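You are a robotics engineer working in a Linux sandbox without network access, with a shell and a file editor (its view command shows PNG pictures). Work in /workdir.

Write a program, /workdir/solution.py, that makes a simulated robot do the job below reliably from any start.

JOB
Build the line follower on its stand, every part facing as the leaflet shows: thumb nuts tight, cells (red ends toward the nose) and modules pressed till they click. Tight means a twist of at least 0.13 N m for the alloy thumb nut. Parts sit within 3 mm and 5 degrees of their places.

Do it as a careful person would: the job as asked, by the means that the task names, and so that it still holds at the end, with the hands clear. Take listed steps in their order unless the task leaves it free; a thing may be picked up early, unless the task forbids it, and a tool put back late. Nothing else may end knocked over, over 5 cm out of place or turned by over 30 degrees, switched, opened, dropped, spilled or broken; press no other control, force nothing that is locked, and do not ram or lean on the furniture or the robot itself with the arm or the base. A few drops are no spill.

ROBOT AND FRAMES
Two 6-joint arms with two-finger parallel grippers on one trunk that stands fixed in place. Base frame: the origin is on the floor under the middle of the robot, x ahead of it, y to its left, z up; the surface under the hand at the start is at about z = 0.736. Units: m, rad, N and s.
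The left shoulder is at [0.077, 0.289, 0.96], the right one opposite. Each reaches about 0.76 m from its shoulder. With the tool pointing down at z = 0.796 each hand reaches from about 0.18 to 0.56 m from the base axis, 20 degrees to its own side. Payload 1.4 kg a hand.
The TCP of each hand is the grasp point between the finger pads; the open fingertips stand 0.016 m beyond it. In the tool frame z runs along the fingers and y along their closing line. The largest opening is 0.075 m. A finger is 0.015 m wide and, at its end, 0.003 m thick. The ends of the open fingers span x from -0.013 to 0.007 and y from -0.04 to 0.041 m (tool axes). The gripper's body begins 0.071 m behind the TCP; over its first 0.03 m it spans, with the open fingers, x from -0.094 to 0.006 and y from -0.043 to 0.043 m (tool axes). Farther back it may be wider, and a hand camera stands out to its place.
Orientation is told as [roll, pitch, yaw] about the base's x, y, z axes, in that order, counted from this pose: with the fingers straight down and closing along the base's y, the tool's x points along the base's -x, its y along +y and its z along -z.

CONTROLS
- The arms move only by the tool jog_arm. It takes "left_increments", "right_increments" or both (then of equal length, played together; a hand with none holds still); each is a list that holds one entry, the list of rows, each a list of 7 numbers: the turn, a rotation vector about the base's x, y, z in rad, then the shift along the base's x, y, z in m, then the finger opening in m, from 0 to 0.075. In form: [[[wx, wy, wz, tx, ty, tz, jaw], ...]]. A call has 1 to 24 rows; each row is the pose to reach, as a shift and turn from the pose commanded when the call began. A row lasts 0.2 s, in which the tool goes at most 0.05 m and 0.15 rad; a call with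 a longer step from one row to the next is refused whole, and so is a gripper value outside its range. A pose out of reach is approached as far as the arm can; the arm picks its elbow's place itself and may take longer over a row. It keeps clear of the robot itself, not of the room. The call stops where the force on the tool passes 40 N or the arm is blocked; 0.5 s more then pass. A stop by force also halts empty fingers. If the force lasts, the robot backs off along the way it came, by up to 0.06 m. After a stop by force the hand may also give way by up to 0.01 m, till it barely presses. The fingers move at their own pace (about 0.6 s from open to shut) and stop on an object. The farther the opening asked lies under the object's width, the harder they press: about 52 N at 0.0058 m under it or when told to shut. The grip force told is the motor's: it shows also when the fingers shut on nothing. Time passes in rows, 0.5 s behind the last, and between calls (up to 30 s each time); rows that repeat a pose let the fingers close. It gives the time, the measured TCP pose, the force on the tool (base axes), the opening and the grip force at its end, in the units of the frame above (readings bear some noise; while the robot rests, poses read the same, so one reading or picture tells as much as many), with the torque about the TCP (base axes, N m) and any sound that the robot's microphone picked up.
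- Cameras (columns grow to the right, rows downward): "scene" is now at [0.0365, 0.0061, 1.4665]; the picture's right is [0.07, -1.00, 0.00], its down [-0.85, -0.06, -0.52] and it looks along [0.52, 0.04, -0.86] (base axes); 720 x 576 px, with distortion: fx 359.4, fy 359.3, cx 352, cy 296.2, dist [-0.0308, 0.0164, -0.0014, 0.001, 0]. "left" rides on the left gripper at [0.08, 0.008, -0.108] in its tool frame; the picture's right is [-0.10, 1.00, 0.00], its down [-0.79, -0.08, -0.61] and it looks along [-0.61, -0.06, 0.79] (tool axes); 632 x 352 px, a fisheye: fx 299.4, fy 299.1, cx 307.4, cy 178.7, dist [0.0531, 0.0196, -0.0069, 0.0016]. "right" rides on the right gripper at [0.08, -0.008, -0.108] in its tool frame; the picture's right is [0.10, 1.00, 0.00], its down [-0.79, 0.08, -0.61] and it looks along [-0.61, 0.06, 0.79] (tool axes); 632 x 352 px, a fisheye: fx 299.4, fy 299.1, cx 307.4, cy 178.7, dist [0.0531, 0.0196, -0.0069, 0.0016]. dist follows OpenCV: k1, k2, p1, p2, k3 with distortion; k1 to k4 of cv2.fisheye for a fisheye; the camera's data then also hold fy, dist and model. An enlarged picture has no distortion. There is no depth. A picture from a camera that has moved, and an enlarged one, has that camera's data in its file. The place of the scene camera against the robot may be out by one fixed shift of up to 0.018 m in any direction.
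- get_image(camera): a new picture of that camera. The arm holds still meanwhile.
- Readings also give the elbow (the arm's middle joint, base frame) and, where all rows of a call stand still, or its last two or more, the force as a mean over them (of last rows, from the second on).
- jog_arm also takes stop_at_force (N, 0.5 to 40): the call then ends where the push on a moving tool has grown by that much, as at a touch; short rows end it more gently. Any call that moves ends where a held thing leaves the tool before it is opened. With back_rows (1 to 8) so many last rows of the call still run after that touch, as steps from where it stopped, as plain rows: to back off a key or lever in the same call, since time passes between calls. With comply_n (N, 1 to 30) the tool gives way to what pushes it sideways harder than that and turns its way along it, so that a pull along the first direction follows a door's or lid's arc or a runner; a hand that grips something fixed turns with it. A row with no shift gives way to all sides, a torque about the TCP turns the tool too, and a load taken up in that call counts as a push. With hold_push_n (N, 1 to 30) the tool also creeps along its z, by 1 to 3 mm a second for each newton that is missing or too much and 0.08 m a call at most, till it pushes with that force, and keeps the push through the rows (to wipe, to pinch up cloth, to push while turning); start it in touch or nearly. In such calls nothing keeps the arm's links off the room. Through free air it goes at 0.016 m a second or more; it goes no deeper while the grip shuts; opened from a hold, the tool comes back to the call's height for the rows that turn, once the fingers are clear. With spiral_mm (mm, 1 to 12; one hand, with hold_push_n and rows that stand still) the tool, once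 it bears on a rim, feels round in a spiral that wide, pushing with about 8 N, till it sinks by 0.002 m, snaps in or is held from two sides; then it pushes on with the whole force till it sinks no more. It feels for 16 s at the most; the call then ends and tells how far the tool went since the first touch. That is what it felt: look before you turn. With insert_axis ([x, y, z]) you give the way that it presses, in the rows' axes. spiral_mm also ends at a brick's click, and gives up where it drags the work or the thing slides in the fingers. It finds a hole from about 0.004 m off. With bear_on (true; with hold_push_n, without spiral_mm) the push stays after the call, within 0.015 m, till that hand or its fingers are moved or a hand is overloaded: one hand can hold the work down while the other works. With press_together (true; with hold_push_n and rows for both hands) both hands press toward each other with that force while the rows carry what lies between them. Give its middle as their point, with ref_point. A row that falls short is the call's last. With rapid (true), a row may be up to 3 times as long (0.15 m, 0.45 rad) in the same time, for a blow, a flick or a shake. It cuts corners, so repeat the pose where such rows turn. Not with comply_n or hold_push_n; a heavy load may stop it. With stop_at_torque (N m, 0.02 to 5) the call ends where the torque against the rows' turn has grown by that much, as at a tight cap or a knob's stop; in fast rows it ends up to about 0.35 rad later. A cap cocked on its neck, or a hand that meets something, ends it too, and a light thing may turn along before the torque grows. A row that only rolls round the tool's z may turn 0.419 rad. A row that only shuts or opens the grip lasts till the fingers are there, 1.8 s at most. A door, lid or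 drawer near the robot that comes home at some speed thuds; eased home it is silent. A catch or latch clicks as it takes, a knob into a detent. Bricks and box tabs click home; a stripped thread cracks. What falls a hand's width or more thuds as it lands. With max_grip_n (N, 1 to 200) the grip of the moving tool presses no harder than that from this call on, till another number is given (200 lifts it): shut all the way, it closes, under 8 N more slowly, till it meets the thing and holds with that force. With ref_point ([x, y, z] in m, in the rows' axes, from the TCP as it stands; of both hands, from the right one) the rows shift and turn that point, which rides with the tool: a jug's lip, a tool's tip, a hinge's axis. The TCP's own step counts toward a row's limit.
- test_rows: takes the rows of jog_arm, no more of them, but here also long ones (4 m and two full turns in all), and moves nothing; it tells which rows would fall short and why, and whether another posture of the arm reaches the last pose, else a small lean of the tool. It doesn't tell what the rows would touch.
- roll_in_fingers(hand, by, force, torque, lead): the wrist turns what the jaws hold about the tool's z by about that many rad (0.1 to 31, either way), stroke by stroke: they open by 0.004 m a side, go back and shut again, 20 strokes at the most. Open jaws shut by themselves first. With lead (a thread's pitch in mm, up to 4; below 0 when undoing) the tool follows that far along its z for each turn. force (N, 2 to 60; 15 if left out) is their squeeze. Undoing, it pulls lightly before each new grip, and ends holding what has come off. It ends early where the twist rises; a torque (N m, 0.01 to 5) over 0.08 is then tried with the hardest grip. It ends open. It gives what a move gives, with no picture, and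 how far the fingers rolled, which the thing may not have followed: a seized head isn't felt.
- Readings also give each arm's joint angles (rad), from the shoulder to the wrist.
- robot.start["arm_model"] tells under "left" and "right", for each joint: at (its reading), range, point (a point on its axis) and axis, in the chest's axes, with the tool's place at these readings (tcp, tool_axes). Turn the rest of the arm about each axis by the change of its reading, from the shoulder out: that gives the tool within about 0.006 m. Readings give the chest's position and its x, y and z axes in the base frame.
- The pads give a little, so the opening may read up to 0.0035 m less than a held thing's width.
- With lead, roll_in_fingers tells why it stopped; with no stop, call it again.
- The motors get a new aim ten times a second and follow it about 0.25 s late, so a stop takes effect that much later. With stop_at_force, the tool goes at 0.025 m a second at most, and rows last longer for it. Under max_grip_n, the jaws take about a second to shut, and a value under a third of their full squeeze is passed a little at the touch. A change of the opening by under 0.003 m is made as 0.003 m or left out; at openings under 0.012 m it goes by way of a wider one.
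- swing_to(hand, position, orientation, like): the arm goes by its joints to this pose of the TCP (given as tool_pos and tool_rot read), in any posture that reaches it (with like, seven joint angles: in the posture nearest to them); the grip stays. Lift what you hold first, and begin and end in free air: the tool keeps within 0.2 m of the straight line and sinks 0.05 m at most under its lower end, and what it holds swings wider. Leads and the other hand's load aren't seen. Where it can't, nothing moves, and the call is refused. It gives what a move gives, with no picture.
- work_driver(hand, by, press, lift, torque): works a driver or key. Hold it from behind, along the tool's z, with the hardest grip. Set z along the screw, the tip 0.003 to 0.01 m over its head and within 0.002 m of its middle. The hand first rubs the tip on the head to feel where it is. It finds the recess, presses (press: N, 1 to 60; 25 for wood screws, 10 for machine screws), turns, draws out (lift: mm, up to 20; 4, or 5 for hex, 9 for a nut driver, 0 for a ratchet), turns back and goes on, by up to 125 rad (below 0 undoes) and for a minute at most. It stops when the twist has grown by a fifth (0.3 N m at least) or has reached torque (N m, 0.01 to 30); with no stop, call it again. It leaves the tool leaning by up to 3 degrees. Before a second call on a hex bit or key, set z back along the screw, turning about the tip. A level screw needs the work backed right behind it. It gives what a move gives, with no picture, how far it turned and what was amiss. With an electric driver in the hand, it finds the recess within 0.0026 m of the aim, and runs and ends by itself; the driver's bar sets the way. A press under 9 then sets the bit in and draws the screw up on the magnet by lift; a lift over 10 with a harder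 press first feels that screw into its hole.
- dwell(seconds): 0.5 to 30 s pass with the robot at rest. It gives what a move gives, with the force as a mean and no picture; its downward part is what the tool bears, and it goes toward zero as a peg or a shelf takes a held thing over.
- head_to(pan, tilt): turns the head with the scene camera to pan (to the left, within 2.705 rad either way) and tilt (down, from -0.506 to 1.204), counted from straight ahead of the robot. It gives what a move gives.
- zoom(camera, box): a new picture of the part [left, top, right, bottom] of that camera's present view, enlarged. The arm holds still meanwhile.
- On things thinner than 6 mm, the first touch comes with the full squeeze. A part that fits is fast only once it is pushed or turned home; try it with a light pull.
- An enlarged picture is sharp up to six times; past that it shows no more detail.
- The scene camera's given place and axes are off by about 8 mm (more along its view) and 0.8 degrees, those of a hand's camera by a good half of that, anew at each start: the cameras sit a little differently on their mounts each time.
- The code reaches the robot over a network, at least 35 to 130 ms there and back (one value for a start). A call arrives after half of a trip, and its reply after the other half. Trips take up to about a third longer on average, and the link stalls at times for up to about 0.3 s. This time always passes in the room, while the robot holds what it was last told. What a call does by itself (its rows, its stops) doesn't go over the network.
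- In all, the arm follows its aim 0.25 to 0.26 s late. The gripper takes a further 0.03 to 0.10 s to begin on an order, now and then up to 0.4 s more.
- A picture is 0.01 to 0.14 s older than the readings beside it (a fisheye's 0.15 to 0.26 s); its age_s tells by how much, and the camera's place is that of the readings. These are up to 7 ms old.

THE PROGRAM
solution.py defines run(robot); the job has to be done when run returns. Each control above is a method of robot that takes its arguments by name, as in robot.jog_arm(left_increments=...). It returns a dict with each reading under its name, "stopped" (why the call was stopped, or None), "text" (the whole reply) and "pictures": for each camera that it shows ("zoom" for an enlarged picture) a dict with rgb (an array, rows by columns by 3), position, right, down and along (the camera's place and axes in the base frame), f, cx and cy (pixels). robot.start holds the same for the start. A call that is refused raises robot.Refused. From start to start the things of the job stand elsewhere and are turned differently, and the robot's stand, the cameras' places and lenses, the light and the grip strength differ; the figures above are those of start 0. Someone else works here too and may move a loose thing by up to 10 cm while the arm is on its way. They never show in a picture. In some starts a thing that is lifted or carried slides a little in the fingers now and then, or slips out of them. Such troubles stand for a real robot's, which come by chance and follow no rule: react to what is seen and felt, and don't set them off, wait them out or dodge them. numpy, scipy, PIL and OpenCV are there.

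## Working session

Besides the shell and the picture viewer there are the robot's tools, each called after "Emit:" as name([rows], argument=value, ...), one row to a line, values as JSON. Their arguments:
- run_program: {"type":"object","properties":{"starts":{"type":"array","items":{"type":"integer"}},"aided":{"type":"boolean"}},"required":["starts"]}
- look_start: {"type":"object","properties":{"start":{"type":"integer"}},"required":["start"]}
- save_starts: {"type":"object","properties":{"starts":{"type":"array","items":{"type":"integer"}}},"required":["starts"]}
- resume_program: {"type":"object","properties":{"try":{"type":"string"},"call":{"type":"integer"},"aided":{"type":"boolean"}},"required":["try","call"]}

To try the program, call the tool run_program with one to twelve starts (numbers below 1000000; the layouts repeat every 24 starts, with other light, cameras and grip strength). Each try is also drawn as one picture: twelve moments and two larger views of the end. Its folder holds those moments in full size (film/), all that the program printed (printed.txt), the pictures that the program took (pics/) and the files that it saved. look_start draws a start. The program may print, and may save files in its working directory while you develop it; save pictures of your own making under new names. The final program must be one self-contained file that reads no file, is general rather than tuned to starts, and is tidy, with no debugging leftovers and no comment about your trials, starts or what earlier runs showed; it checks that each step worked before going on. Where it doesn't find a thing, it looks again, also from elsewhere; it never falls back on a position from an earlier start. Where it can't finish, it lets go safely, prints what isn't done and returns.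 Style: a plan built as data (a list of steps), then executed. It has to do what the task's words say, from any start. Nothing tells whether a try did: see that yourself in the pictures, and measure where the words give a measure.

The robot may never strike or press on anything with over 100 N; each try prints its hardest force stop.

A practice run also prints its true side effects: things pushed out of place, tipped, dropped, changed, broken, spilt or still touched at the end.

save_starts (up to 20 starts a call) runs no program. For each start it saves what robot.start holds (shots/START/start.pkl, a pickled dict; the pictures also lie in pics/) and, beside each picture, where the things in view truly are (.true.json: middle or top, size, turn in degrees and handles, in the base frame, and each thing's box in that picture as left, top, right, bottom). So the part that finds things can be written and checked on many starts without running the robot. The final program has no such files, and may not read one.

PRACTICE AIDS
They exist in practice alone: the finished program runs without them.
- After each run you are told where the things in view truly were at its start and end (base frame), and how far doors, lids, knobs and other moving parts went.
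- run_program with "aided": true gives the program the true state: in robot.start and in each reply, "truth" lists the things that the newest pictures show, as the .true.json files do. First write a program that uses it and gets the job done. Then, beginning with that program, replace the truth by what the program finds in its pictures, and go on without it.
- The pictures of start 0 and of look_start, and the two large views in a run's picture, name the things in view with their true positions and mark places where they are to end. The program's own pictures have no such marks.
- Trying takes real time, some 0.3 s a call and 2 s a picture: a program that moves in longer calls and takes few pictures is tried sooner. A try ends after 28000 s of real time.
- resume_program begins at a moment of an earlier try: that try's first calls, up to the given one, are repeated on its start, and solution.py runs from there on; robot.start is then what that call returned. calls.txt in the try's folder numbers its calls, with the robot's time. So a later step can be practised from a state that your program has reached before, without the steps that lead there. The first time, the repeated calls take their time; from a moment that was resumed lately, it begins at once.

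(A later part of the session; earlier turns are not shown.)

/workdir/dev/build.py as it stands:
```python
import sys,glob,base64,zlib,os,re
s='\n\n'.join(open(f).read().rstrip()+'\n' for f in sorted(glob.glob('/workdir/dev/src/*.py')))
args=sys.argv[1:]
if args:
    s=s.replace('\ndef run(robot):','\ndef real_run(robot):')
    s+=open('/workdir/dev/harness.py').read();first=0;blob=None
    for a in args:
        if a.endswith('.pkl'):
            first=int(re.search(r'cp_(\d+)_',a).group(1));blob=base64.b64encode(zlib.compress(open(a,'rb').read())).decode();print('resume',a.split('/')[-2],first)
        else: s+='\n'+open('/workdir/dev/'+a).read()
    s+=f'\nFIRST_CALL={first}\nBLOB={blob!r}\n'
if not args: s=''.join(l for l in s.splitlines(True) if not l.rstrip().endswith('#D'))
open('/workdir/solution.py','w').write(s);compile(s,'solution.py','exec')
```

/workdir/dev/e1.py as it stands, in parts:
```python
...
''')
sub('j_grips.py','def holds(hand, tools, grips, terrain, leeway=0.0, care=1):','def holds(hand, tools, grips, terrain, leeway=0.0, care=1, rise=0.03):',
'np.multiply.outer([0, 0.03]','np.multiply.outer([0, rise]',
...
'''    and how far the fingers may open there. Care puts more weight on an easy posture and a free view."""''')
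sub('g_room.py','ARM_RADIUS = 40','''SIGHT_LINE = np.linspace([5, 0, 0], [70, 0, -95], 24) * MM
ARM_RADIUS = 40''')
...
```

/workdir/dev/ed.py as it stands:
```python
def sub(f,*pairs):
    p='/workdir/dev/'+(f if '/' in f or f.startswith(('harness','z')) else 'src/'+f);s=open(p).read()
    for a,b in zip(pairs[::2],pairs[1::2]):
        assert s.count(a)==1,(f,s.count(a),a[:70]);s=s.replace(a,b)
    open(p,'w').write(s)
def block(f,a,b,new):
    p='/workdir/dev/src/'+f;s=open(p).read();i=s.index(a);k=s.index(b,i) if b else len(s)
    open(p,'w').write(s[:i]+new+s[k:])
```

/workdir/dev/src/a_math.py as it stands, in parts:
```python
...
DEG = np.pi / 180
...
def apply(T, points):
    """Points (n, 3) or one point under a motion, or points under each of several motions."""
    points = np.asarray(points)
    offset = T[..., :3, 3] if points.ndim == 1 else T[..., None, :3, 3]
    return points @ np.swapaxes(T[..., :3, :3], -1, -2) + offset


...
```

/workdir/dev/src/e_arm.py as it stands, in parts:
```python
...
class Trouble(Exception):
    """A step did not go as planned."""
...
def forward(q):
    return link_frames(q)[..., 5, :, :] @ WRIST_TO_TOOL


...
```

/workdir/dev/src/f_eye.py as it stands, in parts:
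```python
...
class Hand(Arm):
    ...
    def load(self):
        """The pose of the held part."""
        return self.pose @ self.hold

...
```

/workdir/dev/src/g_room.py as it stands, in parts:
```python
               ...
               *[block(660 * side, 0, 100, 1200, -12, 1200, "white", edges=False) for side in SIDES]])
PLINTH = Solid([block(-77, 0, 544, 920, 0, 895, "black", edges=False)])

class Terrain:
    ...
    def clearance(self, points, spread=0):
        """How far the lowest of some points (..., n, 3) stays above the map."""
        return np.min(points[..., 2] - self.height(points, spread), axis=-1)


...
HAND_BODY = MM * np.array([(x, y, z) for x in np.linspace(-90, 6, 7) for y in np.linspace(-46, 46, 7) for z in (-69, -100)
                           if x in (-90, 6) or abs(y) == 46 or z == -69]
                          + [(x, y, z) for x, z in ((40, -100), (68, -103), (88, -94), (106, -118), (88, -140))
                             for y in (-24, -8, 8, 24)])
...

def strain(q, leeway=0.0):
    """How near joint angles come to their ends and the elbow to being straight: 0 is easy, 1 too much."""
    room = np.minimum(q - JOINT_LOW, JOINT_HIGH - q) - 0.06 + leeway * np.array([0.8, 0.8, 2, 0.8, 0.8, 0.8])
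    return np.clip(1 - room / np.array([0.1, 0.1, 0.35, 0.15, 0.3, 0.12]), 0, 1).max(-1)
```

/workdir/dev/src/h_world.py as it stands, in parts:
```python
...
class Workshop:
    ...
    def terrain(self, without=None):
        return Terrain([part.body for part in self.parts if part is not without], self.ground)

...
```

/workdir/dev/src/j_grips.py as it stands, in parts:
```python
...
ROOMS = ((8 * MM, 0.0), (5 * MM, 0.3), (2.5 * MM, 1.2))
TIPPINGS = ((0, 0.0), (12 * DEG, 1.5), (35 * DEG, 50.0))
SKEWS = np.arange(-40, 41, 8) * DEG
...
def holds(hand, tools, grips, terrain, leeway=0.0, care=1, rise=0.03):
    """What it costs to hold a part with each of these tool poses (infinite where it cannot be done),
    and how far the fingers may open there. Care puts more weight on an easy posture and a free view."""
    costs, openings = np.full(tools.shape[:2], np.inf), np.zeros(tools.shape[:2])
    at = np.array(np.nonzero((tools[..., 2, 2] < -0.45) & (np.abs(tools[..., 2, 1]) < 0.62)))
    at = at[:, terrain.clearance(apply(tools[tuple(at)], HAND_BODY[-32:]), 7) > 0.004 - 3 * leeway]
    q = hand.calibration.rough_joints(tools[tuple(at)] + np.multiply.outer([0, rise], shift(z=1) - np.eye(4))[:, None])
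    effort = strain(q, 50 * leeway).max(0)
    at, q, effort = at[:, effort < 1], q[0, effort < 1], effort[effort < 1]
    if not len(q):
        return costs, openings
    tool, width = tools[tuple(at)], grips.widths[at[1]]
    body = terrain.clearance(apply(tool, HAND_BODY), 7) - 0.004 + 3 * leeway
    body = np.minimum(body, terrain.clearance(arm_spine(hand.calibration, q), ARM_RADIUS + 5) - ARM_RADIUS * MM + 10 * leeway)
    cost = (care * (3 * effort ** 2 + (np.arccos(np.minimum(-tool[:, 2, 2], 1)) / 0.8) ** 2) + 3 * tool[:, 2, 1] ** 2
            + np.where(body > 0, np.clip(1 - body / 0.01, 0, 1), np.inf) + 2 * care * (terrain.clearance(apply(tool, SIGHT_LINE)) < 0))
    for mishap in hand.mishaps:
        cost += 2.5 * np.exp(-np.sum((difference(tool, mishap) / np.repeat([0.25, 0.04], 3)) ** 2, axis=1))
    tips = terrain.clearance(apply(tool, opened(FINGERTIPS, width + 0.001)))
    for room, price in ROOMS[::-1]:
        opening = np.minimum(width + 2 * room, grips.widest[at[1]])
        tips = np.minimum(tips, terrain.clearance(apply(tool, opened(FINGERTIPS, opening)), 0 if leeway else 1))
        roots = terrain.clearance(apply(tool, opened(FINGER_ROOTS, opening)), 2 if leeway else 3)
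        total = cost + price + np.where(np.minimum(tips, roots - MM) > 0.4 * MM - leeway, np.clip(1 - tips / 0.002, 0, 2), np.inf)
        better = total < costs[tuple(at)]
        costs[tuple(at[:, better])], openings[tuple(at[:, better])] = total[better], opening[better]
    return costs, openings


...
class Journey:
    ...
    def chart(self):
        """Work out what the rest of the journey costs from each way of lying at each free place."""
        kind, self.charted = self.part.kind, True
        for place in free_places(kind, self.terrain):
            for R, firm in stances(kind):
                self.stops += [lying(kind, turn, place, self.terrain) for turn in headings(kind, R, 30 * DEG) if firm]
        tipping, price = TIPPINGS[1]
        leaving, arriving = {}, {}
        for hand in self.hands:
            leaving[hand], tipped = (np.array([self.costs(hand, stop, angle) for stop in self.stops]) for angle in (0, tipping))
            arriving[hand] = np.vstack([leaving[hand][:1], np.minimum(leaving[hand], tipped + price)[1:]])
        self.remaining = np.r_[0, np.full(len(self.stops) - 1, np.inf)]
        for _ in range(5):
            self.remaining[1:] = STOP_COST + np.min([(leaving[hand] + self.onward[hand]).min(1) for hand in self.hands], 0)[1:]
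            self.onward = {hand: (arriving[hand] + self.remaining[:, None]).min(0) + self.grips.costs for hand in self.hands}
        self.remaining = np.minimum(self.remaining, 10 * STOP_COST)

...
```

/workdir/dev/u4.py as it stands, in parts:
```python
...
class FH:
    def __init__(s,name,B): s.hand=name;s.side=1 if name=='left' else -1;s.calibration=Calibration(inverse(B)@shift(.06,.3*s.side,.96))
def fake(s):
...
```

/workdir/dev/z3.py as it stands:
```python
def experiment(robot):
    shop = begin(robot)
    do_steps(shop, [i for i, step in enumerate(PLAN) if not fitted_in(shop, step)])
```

```bash
cd /workdir/dev; python - <<'EOF'
from ed import *
sub('g_room.py','block(-77, 0, 544, 920, 0, 895','block(-100, 0, 500, 920, 0, 895',
'''def strain(q''','''def plinth_clearance(arm, q):
    """How far a hand stays from the zone round the plinth that the robot refuses to enter."""
    x, y, z = np.moveaxis(apply(arm.stand @ forward(q), HAND_BODY), -1, 0)
    return np.maximum.reduce([x - 0.171, np.abs(y) - 0.47, z - 0.86]).min(-1)


def strain(q''')
sub('j_grips.py','''    body = terrain.clearance(apply(tool, HAND_BODY), 7) - 0.004 + 3 * leeway
''','''    body = np.minimum(terrain.clearance(apply(tool, HAND_BODY), 7) - 0.004, plinth_clearance(hand, q)) + 3 * leeway
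''','TIPPINGS = ((0, 0.0), (12 * DEG, 1.5), (35 * DEG, 50.0))','TIPPINGS = ((0, 0.0), (12 * DEG, 1.5), (21 * DEG, 9.0), (35 * DEG, 50.0))',
'''        tipping, price = TIPPINGS[1]
        leaving, arriving = {}, {}
        for hand in self.hands:
            leaving[hand], tipped = (np.array([self.costs(hand, stop, angle) for stop in self.stops]) for angle in (0, tipping))
            arriving[hand] = np.vstack([leaving[hand][:1], np.minimum(leaving[hand], tipped + price)[1:]])
''','''        leaving, arriving = {}, {}
        for hand in self.hands:
            costs = np.array([[self.costs(hand, stop, tipping) + price for stop in self.stops] for tipping, price in TIPPINGS[:-1]])
            leaving[hand], arriving[hand] = costs[0], np.vstack([costs[0, :1], costs.min(0)[1:]])
''')
EOF
sed -i "s/s.calibration=Calibration(inverse(B)@shift(.06,.3\*s.side,.96))/s.stand=shift(.06,.3*s.side,.96);s.calibration=Calibration(inverse(B)@s.stand)/" u4.py
(OMP_NUM_THREADS=1 python u9.py 2 5 8 > /tmp/u9a.txt 2>&1 &) ; OMP_NUM_THREADS=1 python u9.py 17 14 23 > /tmp/u9b.txt 2>&1; sleep 20; cat /tmp/u9a.txt /tmp/u9b.txt
```

```text
2 dri1R dri2R cla7LR thu1R cel1R cel2R dec1R thu2R thu2R buz1R dri2R con2R ran(90)9RR lin2R lin3R 18s
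5 [lin3*8R] dri1L dri5L cla4L thu3R cel4L cel7L dec6R thu2L thu5R buz(104)21R/L dri7R con5R ran(90)8RL lin1L lin6RL 56s
8 [con8*-32R] dri1L dri5L cla4L thu4L cel2L cel7LL dec7R thu3L thu4L buz(180)25LL/L dri(158)17R/LL con(177)22L/L/L ran(90)11R/L lin5L lin9RL 55s
17 [thu4*0R] dri2R dri7LR cla7LR thu1R cel4R cel7R dec2R thu3R thu1R buz(104)23RL/R dri3R con3R ran(90)15R/L lin7R lin5R 80s
14 dri2L dri6LR cla7LR thu1R cel4L cel4L dec2R thu3R thu4R buz3R dri3R con2R ran(99)25R/LRL lin7RL lin8RL 47s
23 dri1L dri5L cla4L thu3R cel2L cel8LL dec5R thu2L thu3R buz8R dri8RL con8RL ran(99)22R/LLL lin1L lin4L 40s
```

```bash
cd /workdir/dev; python build.py z2.py z3.py
```

```text
(no output)
```

Emit:
run_program(starts=[32,31,37,28,38,47], aided=true)

```text
start 32: the program ran to its end; ended at 1823 s after 1061 calls; force stops 1, the hardest at 40 N; side effects: none; picture: runs/046_start32/film.png
truly, at the start (base frame, m): drive unit middle [0.507, 0.421, 0.777], turned -84.0 degrees; drive unit middle [0.517, 0.321, 0.777], turned -84.0 degrees; clamp bar middle [0.462, 0.493, 0.76], turned -84.0 degrees; upper deck middle [0.615, -0.159, 0.761], turned -84.0 degrees; lithium cell middle [0.426, 0.56, 0.742], turned -106.0 degrees; line sensor middle [0.491, -0.077, 0.752], turned 140.0 degrees; lithium cell middle [0.43, 0.304, 0.754], turned -84.0 degrees; line sensor middle [0.674, -0.166, 0.752], turned -123.0 degrees; alloy thumb nut middle [0.611, 0.192, 0.751], turned -132.0 degrees; alloy thumb nut middle [0.422, 0.131, 0.751], turned 170.0 degrees; alloy thumb nut middle [0.431, -0.101, 0.751], turned -157.0 degrees; controller board middle [0.674, -0.347, 0.739], turned 136.0 degrees; driver module middle [0.518, -0.36, 0.739], turned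 -53.0 degrees; buzzer module middle [0.369, 0.043, 0.742], turned 178.0 degrees; range sensor middle [0.397, -0.228, 0.741], turned 162.0 degrees
truly, at the end (base frame, m): drive unit middle [0.574, -0.005, 0.781], turned 95.0 degrees; drive unit middle [0.493, -0.014, 0.781], turned -84.0 degrees; clamp bar middle [0.533, -0.01, 0.796], turned 97.0 degrees; upper deck middle [0.524, 0.092, 0.803], turned -84.0 degrees; lithium cell middle [0.506, 0.09, 0.78], turned -84.0 degrees; line sensor middle [0.54, 0.22, 0.778], turned 96.0 degrees; lithium cell middle [0.541, 0.093, 0.78], turned -84.0 degrees; line sensor middle [0.482, 0.214, 0.778], turned 96.0 degrees; alloy thumb nut middle [0.529, 0.032, 0.808], turned 80.0 degrees; alloy thumb nut middle [0.517, 0.151, 0.808], turned -30.0 degrees; alloy thumb nut middle [0.533, -0.01, 0.805], turned -63.0 degrees; controller board middle [0.526, 0.063, 0.811], turned -84.0 degrees; driver module middle [0.523, 0.094, 0.813], turned -85.0 degrees; buzzer module middle [0.521, 0.123, 0.813], turned -84.0 degrees; range sensor middle [0.514, 0.181, 0.787], turned -84.0 degrees
TROUBLE the clamp bar does not go into its seat
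TROUBLE the cell slipped out of the fingers
calls 1061 sim 1823 real 2376

start 31: the program ran to its end; ended at 1526 s after 872 calls; force stops 0; side effects: none; picture: runs/046_start31/film.png
truly, at the start (base frame, m): drive unit middle [0.455, 0.393, 0.78], turned -76.0 degrees; drive unit middle [0.478, 0.296, 0.78], turned -76.0 degrees; clamp bar middle [0.4, 0.46, 0.763], turned -77.0 degrees; upper deck middle [0.637, -0.168, 0.764], turned -77.0 degrees; lithium cell middle [0.355, 0.231, 0.757], turned 75.0 degrees; line sensor middle [0.641, 0.039, 0.755], turned -125.0 degrees; lithium cell middle [0.393, 0.268, 0.757], turned -77.0 degrees; line sensor middle [0.334, 0.078, 0.743], turned 69.0 degrees; alloy thumb nut middle [0.549, -0.125, 0.754], turned 1.0 degrees; alloy thumb nut middle [0.598, -0.375, 0.744], turned 79.0 degrees; alloy thumb nut middle [0.402, -0.163, 0.742], turned 131.0 degrees; controller board middle [0.603, -0.29, 0.755], turned -7.0 degrees; driver module middle [0.511, -0.378, 0.745], turned -80.0 degrees; buzzer module middle [0.464, -0.382, 0.745], turned 148.0 degrees; range sensor middle [0.658, -0.351, 0.744], turned 62.0 degrees; robot chassis middle [0.511, 0.081, 0.785], turned -77.0 degrees
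truly, at the end (base frame, m): drive unit middle [0.576, -0.02, 0.784], turned 103.0 degrees; drive unit middle [0.497, -0.039, 0.784], turned -76.0 degrees; clamp bar middle [0.537, -0.029, 0.799], turned 100.0 degrees; upper deck middle [0.513, 0.07, 0.806], turned -77.0 degrees; lithium cell middle [0.53, 0.074, 0.783], turned -77.0 degrees; line sensor middle [0.512, 0.199, 0.781], turned -77.0 degrees; lithium cell middle [0.496, 0.066, 0.783], turned -77.0 degrees; line sensor middle [0.456, 0.186, 0.781], turned 103.0 degrees; alloy thumb nut middle [0.537, -0.029, 0.808], turned -179.0 degrees; alloy thumb nut middle [0.527, 0.011, 0.811], turned 27.0 degrees; alloy thumb nut middle [0.499, 0.128, 0.811], turned 178.0 degrees; controller board middle [0.519, 0.042, 0.814], turned -78.0 degrees; driver module middle [0.513, 0.072, 0.816], turned -77.0 degrees; buzzer module middle [0.506, 0.101, 0.816], turned -78.0 degrees; range sensor middle [0.492, 0.157, 0.79], turned -77.0 degrees
TROUBLE the clamp bar has slid in the fingers
TROUBLE the fingers have lost the thumb nut
calls 872 sim 1526 real 2005

start 37: the program ran to its end; ended at 1001 s after 367 calls; force stops 0; side effects: none; picture: runs/046_start37/film.png
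truly, at the start (base frame, m): drive unit middle [0.625, 0.2, 0.79], turned -101.0 degrees; drive unit middle [0.605, 0.102, 0.79], turned -101.0 degrees; clamp bar middle [0.603, 0.283, 0.773], turned -101.0 degrees; upper deck middle [0.555, -0.385, 0.774], turned -101.0 degrees; lithium cell middle [0.437, -0.033, 0.767], turned -89.0 degrees; line sensor middle [0.434, -0.283, 0.765], turned 94.0 degrees; lithium cell middle [0.512, 0.088, 0.767], turned 65.0 degrees; line sensor middle [0.359, -0.152, 0.753], turned 131.0 degrees; alloy thumb nut middle [0.566, -0.287, 0.764], turned 103.0 degrees; alloy thumb nut middle [0.475, -0.408, 0.764], turned 96.0 degrees; alloy thumb nut middle [0.387, -0.556, 0.752], turned -94.0 degrees; controller board middle [0.507, -0.573, 0.752], turned -89.0 degrees; driver module middle [0.317, -0.515, 0.755], turned -116.0 degrees; buzzer module middle [0.368, -0.363, 0.767], turned 140.0 degrees; range sensor middle [0.337, -0.266, 0.754], turned 88.0 degrees; robot chassis middle [0.545, -0.107, 0.795], turned -101.0 degrees
truly, at the end (base frame, m): drive unit middle [0.483, -0.211, 0.794], turned -101.0 degrees; drive unit middle [0.605, 0.102, 0.79], turned -101.0 degrees; clamp bar middle [0.603, 0.283, 0.773], turned -101.0 degrees; upper deck middle [0.555, -0.385, 0.774], turned -101.0 degrees; lithium cell middle [0.435, -0.033, 0.767], turned -89.0 degrees; line sensor middle [0.434, -0.283, 0.765], turned 94.0 degrees; lithium cell middle [0.512, 0.088, 0.767], turned 65.0 degrees; line sensor middle [0.359, -0.152, 0.753], turned 131.0 degrees; alloy thumb nut middle [0.566, -0.287, 0.764], turned 103.0 degrees; alloy thumb nut middle [0.475, -0.408, 0.764], turned 96.0 degrees; alloy thumb nut middle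 [0.387, -0.556, 0.752], turned -94.0 degrees; controller board middle [0.507, -0.573, 0.752], turned -89.0 degrees; driver module middle [0.317, -0.515, 0.755], turned -116.0 degrees; buzzer module middle [0.368, -0.363, 0.767], turned 140.0 degrees; range sensor middle [0.337, -0.266, 0.754], turned 88.0 degrees
TROUBLE the drive unit is no longer where it was
TROUBLE no drive unit is to be found
TROUBLE no drive unit is to be found
TROUBLE no drive unit is to be found
TROUBLE no drive unit is to be found
FAILED at step 1
calls 367 sim 1001 real 1175

start 28: the program ran to its end; ended at 1416 s after 740 calls; force stops 0; side effects: none; picture: runs/046_start28/film.png
truly, at the start (base frame, m): drive unit middle [0.498, 0.417, 0.792], turned -83.0 degrees; drive unit middle [0.51, 0.317, 0.792], turned -83.0 degrees; clamp bar middle [0.452, 0.489, 0.775], turned -83.0 degrees; upper deck middle [0.613, -0.162, 0.776], turned -83.0 degrees; lithium cell middle [0.395, 0.561, 0.757], turned 138.0 degrees; line sensor middle [0.43, 0.038, 0.767], turned -167.0 degrees; lithium cell middle [0.423, 0.299, 0.769], turned -83.0 degrees; line sensor middle [0.376, -0.014, 0.755], turned -110.0 degrees; alloy thumb nut middle [0.643, -0.054, 0.766], turned 178.0 degrees; alloy thumb nut middle [0.54, -0.364, 0.754], turned -123.0 degrees; alloy thumb nut middle [0.502, -0.262, 0.766], turned 56.0 degrees; controller board middle [0.415, -0.303, 0.755], turned 0.0 degrees; driver module middle [0.631, -0.281, 0.769], turned -55.0 degrees; buzzer module middle [0.459, -0.313, 0.769], turned 0.0 degrees; range sensor middle [0.387, -0.254, 0.756], turned -99.0 degrees; robot chassis middle [0.517, 0.1, 0.797], turned -83.0 degrees
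truly, at the end (base frame, m): drive unit middle [0.57, -0.009, 0.796], turned 97.0 degrees; drive unit middle [0.49, -0.019, 0.796], turned -83.0 degrees; clamp bar middle [0.531, -0.014, 0.811], turned -87.0 degrees; upper deck middle [0.519, 0.087, 0.818], turned -83.0 degrees; lithium cell middle [0.501, 0.085, 0.795], turned -83.0 degrees; line sensor middle [0.533, 0.216, 0.793], turned 97.0 degrees; lithium cell middle [0.536, 0.089, 0.795], turned -83.0 degrees; line sensor middle [0.475, 0.209, 0.793], turned 97.0 degrees; alloy thumb nut middle [0.512, 0.147, 0.823], turned 146.0 degrees; alloy thumb nut middle [0.526, 0.028, 0.823], turned 131.0 degrees; alloy thumb nut middle [0.53, -0.014, 0.82], turned -126.0 degrees; controller board middle [0.522, 0.058, 0.826], turned -83.0 degrees; driver module middle [0.519, 0.089, 0.828], turned -83.0 degrees; buzzer module middle [0.515, 0.117, 0.828], turned 98.0 degrees; range sensor middle [0.508, 0.177, 0.802], turned -83.0 degrees
TROUBLE the cell is no longer where it was
calls 740 sim 1416 real 2013

start 38: the program ran to its end; ended at 1343 s after 794 calls; force stops 0; side effects: none; picture: runs/046_start38/film.png
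truly, at the start (base frame, m): drive unit middle [0.53, 0.259, 0.783], turned -92.0 degrees; drive unit middle [0.526, 0.159, 0.783], turned -92.0 degrees; clamp bar middle [0.495, 0.337, 0.765], turned -92.0 degrees; upper deck middle [0.555, -0.331, 0.767], turned -92.0 degrees; lithium cell middle [0.611, 0.275, 0.759], turned 99.0 degrees; line sensor middle [0.614, -0.244, 0.757], turned 73.0 degrees; lithium cell middle [0.437, 0.154, 0.759], turned -92.0 degrees; line sensor middle [0.396, -0.292, 0.757], turned 2.0 degrees; alloy thumb nut middle [0.407, -0.125, 0.756], turned -168.0 degrees; alloy thumb nut middle [0.324, -0.164, 0.744], turned -118.0 degrees; alloy thumb nut middle [0.64, -0.312, 0.756], turned 157.0 degrees; controller board middle [0.408, -0.48, 0.757], turned 136.0 degrees; driver module middle [0.491, -0.466, 0.759], turned -48.0 degrees; buzzer module middle [0.335, -0.313, 0.747], turned -156.0 degrees; range sensor middle [0.547, -0.506, 0.751], turned -90.0 degrees; robot chassis middle [0.5, -0.057, 0.787], turned -92.0 degrees
truly, at the end (base frame, m): drive unit middle [0.537, -0.173, 0.787], turned 88.0 degrees; drive unit middle [0.455, -0.17, 0.786], turned -92.0 degrees; clamp bar middle [0.496, -0.171, 0.802], turned 87.0 degrees; upper deck middle [0.499, -0.07, 0.809], turned -91.0 degrees; lithium cell middle [0.482, -0.068, 0.785], turned -92.0 degrees; line sensor middle [0.475, 0.058, 0.784], turned 87.0 degrees; lithium cell middle [0.517, -0.07, 0.785], turned -92.0 degrees; line sensor middle [0.533, 0.056, 0.784], turned 88.0 degrees; alloy thumb nut middle [0.501, -0.009, 0.813], turned 170.0 degrees; alloy thumb nut middle [0.495, -0.171, 0.811], turned 85.0 degrees; alloy thumb nut middle [0.497, -0.129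, 0.813], turned 90.0 degrees; controller board middle [0.498, -0.099, 0.817], turned -91.0 degrees; driver module middle [0.499, -0.068, 0.819], turned -93.0 degrees; buzzer module middle [0.5, -0.039, 0.819], turned -92.0 degrees; range sensor middle [0.502, 0.021, 0.792], turned -92.0 degrees
TROUBLE the cell has slid in the fingers
The buzzer has clicked, but is not seen to sit right.
TROUBLE the controller is no longer where it was
The controller has clicked, but is not seen to sit right.
calls 794 sim 1343 real 1993

start 47: the program ran to its end; ended at 1493 s after 785 calls; force stops 0; side effects: none; picture: runs/046_start47/film.png
truly, at the start (base frame, m): drive unit middle [0.518, 0.399, 0.779], turned -89.0 degrees; drive unit middle [0.519, 0.299, 0.779], turned -89.0 degrees; clamp bar middle [0.48, 0.475, 0.761], turned -89.0 degrees; upper deck middle [0.572, -0.189, 0.763], turned -89.0 degrees; lithium cell middle [0.393, 0.357, 0.756], turned -66.0 degrees; line sensor middle [0.41, -0.03, 0.754], turned 4.0 degrees; lithium cell middle [0.613, 0.074, 0.756], turned 179.0 degrees; line sensor middle [0.397, 0.184, 0.754], turned 55.0 degrees; alloy thumb nut middle [0.418, -0.099, 0.752], turned 62.0 degrees; alloy thumb nut middle [0.438, -0.29, 0.752], turned -30.0 degrees; alloy thumb nut middle [0.385, -0.261, 0.752], turned -42.0 degrees; controller board middle [0.593, -0.307, 0.754], turned 137.0 degrees; driver module middle [0.391, -0.369, 0.744], turned 90.0 degrees; buzzer module middle [0.643, -0.191, 0.756], turned 131.0 degrees; range sensor middle [0.457, -0.36, 0.749], turned -97.0 degrees; robot chassis middle [0.504, 0.082, 0.784], turned -89.0 degrees
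truly, at the end (base frame, m): drive unit middle [0.546, -0.032, 0.783], turned 90.0 degrees; drive unit middle [0.464, -0.033, 0.783], turned -89.0 degrees; clamp bar middle [0.504, -0.032, 0.798], turned -87.0 degrees; upper deck middle [0.505, 0.069, 0.805], turned -90.0 degrees; lithium cell middle [0.522, 0.07, 0.782], turned -90.0 degrees; line sensor middle [0.474, 0.196, 0.78], turned -90.0 degrees; lithium cell middle [0.487, 0.07, 0.782], turned -90.0 degrees; line sensor middle [0.532, 0.196, 0.78], turned -90.0 degrees; alloy thumb nut middle [0.504, 0.13, 0.809], turned -136.0 degrees; alloy thumb nut middle [0.505, 0.01, 0.809], turned 135.0 degrees; alloy thumb nut middle [0.505, -0.032, 0.807], turned -129.0 degrees; controller board middle [0.504, 0.04, 0.813], turned -90.0 degrees; driver module middle [0.504, 0.071, 0.815], turned -89.0 degrees; buzzer module middle [0.504, 0.1, 0.815], turned 91.0 degrees; range sensor middle [0.504, 0.16, 0.789], turned -90.0 degrees
TROUBLE the fingers have missed the thumb nut
TROUBLE the thumb nut does not sit right
TROUBLE the thumb nut is no longer where it was
calls 785 sim 1493 real 2159
```

```bash
cd /workdir/dev; ls ../runs/046_start28 | grep -v "^v0\|^cp_" | head; du -sh ../runs; df -h /workdir | tail -1; python - <<'EOF'
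import pickle
log=pickle.load(open('/workdir/runs/046_start28/log.pkl','rb'))
for n,k,e,t in log[::-1]:
    if e.get('truth'): print(len(e['truth']));print([x for x in e['truth'] if x['name'] in('robot chassis','clamp bar','line sensor')]);break
EOF
sed -n 40,92p src/c_kit.py
```

```text
calls.txt
film
film.png
log.pkl
log.txt
pics
printed.txt
snaps.pkl
solution.py
1.9G	../runs
/dev/vda        252G  3.5G   78G   5% /
15
[{'name': 'clamp bar', 'centre': [0.531, -0.014, 0.811], 'size': [0.018, 0.084, 0.006], 'yaw': -87.0, 'tilt': 0, 'foot_top_z': [0.808, 0.814]}, {'name': 'line sensor', 'centre': [0.533, 0.216, 0.793], 'size': [0.016, 0.024, 0.014], 'yaw': 97.0, 'tilt': 0, 'foot_top_z': [0.786, 0.8]}, {'name': 'line sensor', 'centre': [0.475, 0.209, 0.793], 'size': [0.016, 0.024, 0.014], 'yaw': 97.0, 'tilt': 0, 'foot_top_z': [0.786, 0.8]}]
                   block(-22.6, y, 2.9, 15.8, z, z + 16.9, "red"), block(46.6, y, 2.9, 15.8, z, z + 16.9, "black"),
                   block(12, y, 50, 8, z, z + 1.9, "black"),
                   block(-32.3, y + 0.8, 8, 1.85, z, z + 0.2, "pink"), block(-32.3, y + 0.8, 1.85, 8, z, z + 0.2, "pink"),
                   block(114, 6.35 * side, 33.8, 2.4, z, z + 12.3, "grey"),
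                   block(114, 60.9 * side, 33.8, 1.9, z, z + 7.5, "grey")]
        for other in SIDES:
            pieces += [block(x, y + 11.1 * other, 5.8, 2.8, z, z + 11.9, "black") for x in (-12, 36)]
            pieces += [block(114 + 15 * other, 34 * side, 3.9, 43.9, z, z + 14.3, "grey"),
                       block(114 + 11.25 * other, 4.3 * side, 3.3, 6.3, z, z + 30.8, "grey")]
    return pieces


def leaflet():
    foot = np.array([157.5, 5.3])
    up, back = np.array([0.497, 0.868]) * 283, np.array([0.868, -0.497]) * 2
    return prism("x", [foot, foot + back, foot + back + up, foot + up], -209.2, 211, "white")


def bench():
    """The board with all that is fixed to it."""
    middle, size = (BOARD_LOW + BOARD_HIGH) / 2 / MM, (BOARD_HIGH - BOARD_LOW) / MM
    pieces = [block(*middle, *size, -12, 0, "wood"), block(0, 7, 1260, 785, -40, -12, "table", edges=False),
              leaflet(), block(1, -114, 120, 16, 0, 0.3, "white"),
              block(-72, 0, 76, 80, 0, PLATE - 4, "cream"), block(98, 0, 64, 80, 0, PLATE - 4, "cream")]
    for side in SIDES:
        pieces += [block(x, 39.8 * side, 17.4, 6.4, 0, 27.8, "cream") for x in (-52.9, 84.7)]
        pieces += [block(-394, -20 + 22 * side, 32, 7.8, 0, 12, "wood"), block(271.2 + 40 * side, 65, 8, 44, 0, 12, "wood")]
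        pieces += [block(x + 15.7 * side, 24.8, 6.6, 43, 0, 26.7, "cream") for x in (-317.1, -217.1)]
        pieces += [block(x, -70 + 11.1 * side, 6, 2.8, 0, 6.2, "cream") for x in (-338.5, -298.5, -228.5, -188.5)]
    return pieces + [block(x, 24.8, 31, 43, 0, 20, "cream") for x in (-317.1, -217.1)]


def drive_unit():
    """Its origin is on the axis at the motor's inner end; the wheel lies toward -y."""
    return [rod("y", 0, 0, 12.3, -4.5, 0, "black"), rod("y", 0, 0, 12.3, -30.4, -4.5, "white"),
            rod("y", 0, 0, 12.3, -50.6, -30.4, "yellow"), rod("y", 0, 0, 2, -57.5, -50.6, "steel", sides=8, edges=False),
            rod("y", 0, 0, 30.05, -61.5, -57.5, "black", sides=36, taper=0.962),
            rod("y", 0, 0, 30.05, -61.5, -65.5, "black", sides=36, taper=0.962),
            rod("y", 0, 0, 25, -65.52, -57.48, "yellow", sides=36)]


def clamp_bar():
    return [block(0, 0, 18, 84, 0, 6, "red"), rod("z", 0, 0, 3.3, -0.02, 6.02, "maroon", sides=16)]


def thumb_nut():
    return [rod("z", 0, 0, 8.75, 3, 12, "steel"), rod("z", 0, 0, 5.55, 0, 3, "steel"),
            rod("z", 0, 0, 2.75, -0.02, 12.02, "bore", sides=16)]


def cell():
    return [rod("x", 0, 0, 9, -23.6, 32.5, "green"), rod("x", 0, 0, 9, -31.3, -23.6, "red"),
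            rod("x", 0, 0, 3.9, -33, -31.3, "steel", sides=12)]
```

```bash
cd /workdir/dev; grep -B6 -A3 "TROUBLE the drive" ../runs/046_start37/log.txt | cut -c1-230 | head -20; grep TRUTH ../runs/046_start28/log.txt | cut -c1-200 | head -5
```

```text
[93 191s] start drive unit 3.08 right width 8.0 24.0 skew 0.0 along [-0.77  0.   -0.64] tip [ 13.18 -61.5    4.77] 1
[94 205s]   travel right 12 to [-190.67  -10.34   68.37] miss [-0.06 -0.38  0.01  0.99  0.76 -9.19] None
[95 205s]   look 0.83 507 [ 0.02  0.03  0.32 -2.1  -2.29  0.41]
[96 205s] study [-217.1    17.64   32.5 ] [('driv', 0, -652, 1676, 0.25), ('driv', 0, -652, 1676, 0.25)]
[97 205s] study [-317.6   75.2    7. ] [('rang', 99, 613, 619, 0.09), ('rang', 99, 613, 619, 0.09), ('thum', 90, 407, 306, 0.13), ('thum', 43, 428, 303, 0.1)]
[98 205s] study [-235.98   -8.81    7.  ] [('cont', 89, 633, 372, 0.33), ('cont', 89, 633, 372, 0.33), ('cont', 89, 641, 362, 0.3), ('cont', 89, 639, 362, 0.28)]
[98 205s] TROUBLE the drive unit is no longer where it was
[100 221s]   travel right 8 to [-175.27  -84.63  135.19] miss [ 0.29  0.09  0.1  -1.07  0.14  0.19] None
[101 221s]   look 0.77 666 [ 0.08  0.03  0.01 -0.67  0.78 -0.22]
[102 221s] study [-234.02   -4.08    7.  ] [('cont', 112, 433, 565, 0.08), ('cont', 112, 433, 565, 0.08), ('cont', 86, 440, 655, 0.07), ('cont', 99, 438, 511, 0.04)]
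[59 140s] TRUTH drive [113.8 -42.6  36.5] y-1 t9 chass [-0.1 -0.2 37.5] y-1 t0
[89 180s] TRUTH drive [114.4  40.9  36.5] y180 t63 drive [113.8 -42.6  36.5] y-1 t9 chass [ 0.9 -0.3 37.5] y-1 t0
[115 216s] TRUTH clamp [114.6  -0.4  52.5] y0 t0 chass [ 0.9 -0.3 37.5] y-1 t0
[222 458s] TRUTH thumb [114.6  -0.4  60.5] y-44 t0 chass [ 0.9 -0.3 37.5] y-1 t0
[250 498s] TRUTH cell [12.  17.5 35.5] y-1 t18 chass [-0.1 -0.2 37.5] y-1 t0
```

```bash
cd /workdir/dev; ./M 046_start37 2 600 95 96; cat src/g_sight.py
```

```text
# ----------------------------------------------------------------------------
# Noticing things on the bench and telling what they are
# ----------------------------------------------------------------------------

MAIN_COLOURS = {"drive unit": "yellow", "clamp bar": "red", "deck": "white", "cell": "green", "buzzer": "orange",
                "driver": "red", "controller": "blue", "range sensor": "teal", "line sensor": "purple"}


def within_reach(points):
    """Whether places belong to that part of the bench where things may lie."""
    x, y = np.abs(points[..., 0]), points[..., 1]
    return (x < 0.59) & (y > -0.35) & (y < np.where(x > 0.225, 0.29, 0.16))


class Novelty:
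    """How a picture, at a coarser scale, differs from the known bodies in it."""

    def __init__(self, view, bodies, scale, window):
        self.view, self.scale = view, scale
        small = cv2.resize(view.smooth(0.3 * scale), None, fx=1 / scale, fy=1 / scale, interpolation=cv2.INTER_AREA)
        self.shape = small.shape[:2]
        self.pixels = (np.indices(self.shape)[::-1].transpose(1, 2, 0) + 0.5) * scale - 0.5
        depth, colour, owner, _ = trace(view, bodies, self.pixels.reshape(-1, 2))
        self.points = apply(view.pose, view.rays(self.pixels.reshape(-1, 2)) * depth[:, None]).reshape(small.shape)
        self.depth, self.owner = depth.reshape(self.shape), owner.reshape(self.shape)
        self.expected = tones(colour ** 2, 110).reshape(small.shape)
        self.bare, change = np.zeros(self.shape, bool), tones(small, view.level) - self.expected
        lighting = np.zeros_like(change) + np.median(change[self.owner >= 0], axis=0)
        for level in (0, TABLE):
            flat = ((np.abs(self.points[..., 2] - level) < 0.1 * MM) & (self.owner == 0)).astype(np.uint8)
            inner = cv2.erode(flat, np.ones((3, 3))) > 0
            if inner.sum() > 60:
                self.bare |= inner
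                lighting[flat > 0] = self.background(change, inner, window)[flat > 0]
        self.change = change - lighting
        self.surprise = self.oddness(self.change)

    @staticmethod
    def oddness(change):
        """Shadows make a surface darker, and hardly change its hue."""
        light = change[..., 0] / np.where(change[..., 0] > 0, 0.06, 0.16)
        return np.sqrt(light ** 2 + np.sum(change[..., 1:] ** 2, axis=-1) / (0.035 + 0.1 * np.abs(change[..., 0])) ** 2)

    def background(self, change, mask, window):
        smooth = np.zeros_like(change) + np.median(change[mask], axis=0)
        for width, tolerance in ((2 * window, 6), (window, 3), (window, 2)):
            weight = (mask / (1 + (self.oddness(change - smooth) / tolerance) ** 4)).astype(np.float32)[..., None]
            blurred = cv2.GaussianBlur(np.dstack([(change - smooth) * weight, weight]), (0, 0), width)
            smooth += blurred[..., :3] / (blurred[..., 3:] + 0.02)
        return smooth

    def spots(self):
        """The middles of the patches on the bare bench that stand out, the plainest first."""
        odd = self.bare & (self.surprise > 2.2) & within_reach(self.points)
        odd = cv2.morphologyEx(odd.astype(np.uint8), cv2.MORPH_CLOSE, np.ones((3, 3)))
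        count, labels = cv2.connectedComponents(odd)
        area = (self.depth * self.scale / self.view.f / MM) ** 2
        found = []
        for label in range(1, count):
            patch = labels == label
            weight = np.sum(area[patch] * np.minimum(self.surprise[patch], 6))
            floor = self.points[patch].mean(0)
            if weight > 150 and patch.sum() > 3 and norm(floor - self.view.pose[:3, 3]) < 0.45:
                found.append((weight, self.view.on_level(self.pixels[patch].mean(0), floor[2] + 0.007)[0]))
        return sorted(found, key=lambda item: -item[0])

    def evidence(self, at, colours):
        """For places (rows, columns) of the picture, how much better some colours explain them than the bench does."""
        change = self.change[at]
        meant = tones(colours ** 2, 110) - self.expected[at]
        miss = (change - meant) / np.array([0.4, 0.14, 0.14])
        miss[..., 1:] /= 1 + 1.2 * np.linalg.norm(meant[..., 1:], axis=-1, keepdims=True)
        plain = np.where(self.bare[at], self.surprise[at], np.minimum(self.surprise[at] / 3, 2.5))
        return np.log((1 + np.minimum(plain, 8) ** 2 / 2) / (2 + np.minimum(np.sum(miss ** 2, axis=-1), 40)))

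    def score(self, solid, pose, reach=0):
        """The evidence for a body at the best of its shifts by some pixels, its area (mm2), and that shift."""
        at = (self.view.project(apply(pose, solid.corners)) + 0.5) / self.scale
        low, high = (np.clip(end, 0, self.shape[::-1]).astype(int) for end in (at.min(0), at.max(0) + 1))
        places = np.mgrid[low[1]:high[1], low[0]:high[0]].reshape(2, -1)
        depth, colour, owner, _ = trace(self.view, [(solid, pose)], self.pixels[tuple(places)])
        shown = (owner == 0) & (depth < self.depth[tuple(places)] + 0.004)
        if not shown.any():
            return -np.inf, 0.0, np.zeros(2)
        steps = np.mgrid[-reach:reach + 1, -reach:reach + 1].reshape(2, -1, 1)
        at = np.clip(places[:, None, shown] + steps, 0, np.array(self.shape)[:, None, None] - 1)
        totals = self.evidence(tuple(at), colour[shown]).sum(1)
        area = (depth[shown].mean() * self.scale / self.view.f / MM) ** 2
        return area * totals.max(), area * shown.sum(), steps[::-1, totals.argmax(), 0] * self.scale


@cache
def outer_points(kind):
    return skin(SOLIDS[kind], 0.005)


def lying(kind, R, place, terrain):
    """The pose of a part, turned so, that rests on the terrain with its middle over a place."""
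    pose = frame(R, np.r_[place[:2], 0] - R @ SOLIDS[kind].middle)
    return shift(z=-terrain.clearance(apply(pose, outer_points(kind)))) @ pose


def on_sight_line(kind, R, view, pixel, terrain):
    """Likewise, with its middle seen at a pixel."""
    eye, points = view.pose[:3, 3], (outer_points(kind) - SOLIDS[kind].middle) @ R.T
    ray = (view.on_level(pixel, 0)[0] - eye) / -eye[2]
    low, high = TABLE, min(0.11, eye[2] - 0.02)
    for count in (25, 25):
        heights = np.linspace(high, low, count)
        free = terrain.clearance(points + (eye + np.outer(heights - eye[2], ray))[:, None]) > 0
        last = count - 1 - np.argmax(free[::-1])
        high, low = heights[last], heights[min(last + 1, count - 1)]
    return frame(R, eye + (high - eye[2]) * ray - R @ SOLIDS[kind].middle)


def likely_turns(kind, place, terrain):
    """The turns in which a part may lie at a place; at a step it may lean down it."""
    ring = rot_z(np.arange(16) * np.pi / 8)[:, :, 0]
    heights = terrain.height(place + ring * 0.8 * norm(SOLIDS[kind].high - SOLIDS[kind].middle))
    leans = [np.eye(3)]
    if np.ptp(heights) > 0.004:
        uphill = unit((heights - heights.mean()) @ ring + 1e-9)
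        leans += [rot(np.cross(uphill, UP) * angle * DEG) for angle in (13, 27, 40)]
    return [lean @ turn for R, _ in stances(kind) for turn in headings(kind, R, 15 * DEG) for lean in leans]


@dataclass
class Finding:
    kind: str
    pose: np.ndarray
    evidence: float
    area: float
    match: float

    @property
    def worth(self):
        return self.evidence * (0.3 + self.match) if self.evidence > 0 else self.evidence

    @property
    def sound(self):
        return self.match > 0.45 and self.evidence > 0.25 * self.area


def examine(novelty, others, kind, pose, terrain):
    """Fit a part that lies on the terrain to a picture, beginning at a guess of its pose."""
    solid, view = SOLIDS[kind], novelty.view
    per_mm = view.f * MM / norm(pose[:3, 3] - view.pose[:3, 3])
    for reaches in ((max(2.4 * per_mm, 9), 7), (6, 3)):
        flat = np.ptp(terrain.height(apply(pose, outer_points(kind)))) < MM
        level = flat and settled(kind, pose[:3, :3])[2] @ pose[2, :3] > np.cos(6 * DEG)
        prior = stiffness(np.array([0.15, 0.15, 8] if level else [5, 5, 8]) * DEG, np.array([3, 3, 0.15 if level else 0.4]) * MM)
        pose = on_sight_line(kind, pose[:3, :3], view, view.project(apply(pose, solid.middle)), terrain)
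        fit = fit_edges([view], [(solid, pose)], others, apply(pose, solid.middle), prior, reaches, spacing=4)
        pose = fit.motion @ pose
    return Finding(kind, pose, *novelty.score(solid, pose)[:2], fit.match)


def confirm(novelty, others, part, terrain):
    """Fit a part where it should be, and if need be from a little to each side."""
    findings = []
    for step in [np.zeros(3), *3.5 * MM * rot_z(np.arange(6) * np.pi / 3)[:, 0]]:
        findings.append(examine(novelty, others, part.kind, shift(*step) @ part.pose, terrain))
        if findings[-1].match > 0.65:
            break
    return max(findings, key=lambda found: found.match)


def strip_gap(view, pose, others):
    """How much lighter the middle of a buzzer's base looks than its corners, on its x faces and its y faces.

    The gap between its two strips shows on the y faces; a face that is not seen gives 0.
    """
    eye = apply(inverse(pose), view.pose[:3, 3]) - [0, 0, 0.004]
    tone = tones(view.smooth(1.2), view.level)[..., 0]
    contrasts = []
    for axis in (0, 1):
        points = np.zeros((3, 3, 4, 3))
        points[..., axis] = 6.5 * np.sign(eye[axis])
        points[..., 1 - axis] = np.add.outer([-5.4, 0, 5.4], [-0.4, 0, 0.4])[..., None]
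        points[..., 2] = [1.2, 1.8, 2.4, 3]
        points = apply(pose, points.reshape(-1, 3) * MM)
        pixels = view.project(points)
        hidden = trace(view, others + [(SOLIDS["buzzer"], pose)], pixels)[0] < apply(inverse(view.pose), points)[:, 2] - 0.003
        if abs(unit(eye)[axis]) < 0.4 or hidden.any() or not view.inside(pixels).all():
            contrasts.append(0.0)
        else:
            left, middle, right = cv2.remap(tone, pixels[None].astype(np.float32), None, cv2.INTER_LINEAR).reshape(3, -1).mean(1)
            contrasts.append(middle - min(left, right) + 1e-6)
    return contrasts


def identify(novelty, others, place, kinds, terrain):
    """What lies near a place in a close view: the findings, the best first."""
    view, guesses = novelty.view, []
    seen_at = np.linalg.norm(novelty.pixels - view.project(place), axis=2) * norm(place - view.pose[:3, 3]) / view.f
    for kind in kinds:
        solid = SOLIDS[kind]
        near = np.nonzero(seen_at < norm(solid.high - solid.middle) + 0.006)
        colours = np.array([COLOURS[piece.colour] for piece in solid.pieces], float)
        gains = novelty.evidence(near, np.vstack([colours, 0.6 * colours])[:, None]).max(0).clip(0)
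        main = np.array(COLOURS[MAIN_COLOURS.get(kind, "steel")], float)
        if gains.sum() < 10 or kind in MAIN_COLOURS and novelty.evidence(near, 0.8 * main).clip(0).sum() < 0.1 * gains.sum():
            continue
        pixel = np.average(novelty.pixels[near], axis=0, weights=gains)
        for R in likely_turns(kind, view.on_level(pixel, place[2])[0], terrain):
            pose = on_sight_line(kind, R, view, pixel, terrain)
            score, _, step = novelty.score(solid, pose, 2)
            guesses.append((score, kind, R, pixel + step))
    chosen = []
    for _, kind, R, pixel in sorted(guesses, key=lambda guess: -guess[0])[:40]:
        if len(chosen) < 8 and not any(kind == other[0] and norm(R - other[1]) < 0.45 for other in chosen):
            pixel = pixel + novelty.score(SOLIDS[kind], on_sight_line(kind, R, view, pixel, terrain), 3)[2]
            chosen.append((kind, R, on_sight_line(kind, R, view, pixel, terrain)))
    return sorted((examine(novelty, others, kind, pose, terrain) for kind, _, pose in chosen), key=lambda f: -f.worth)
```

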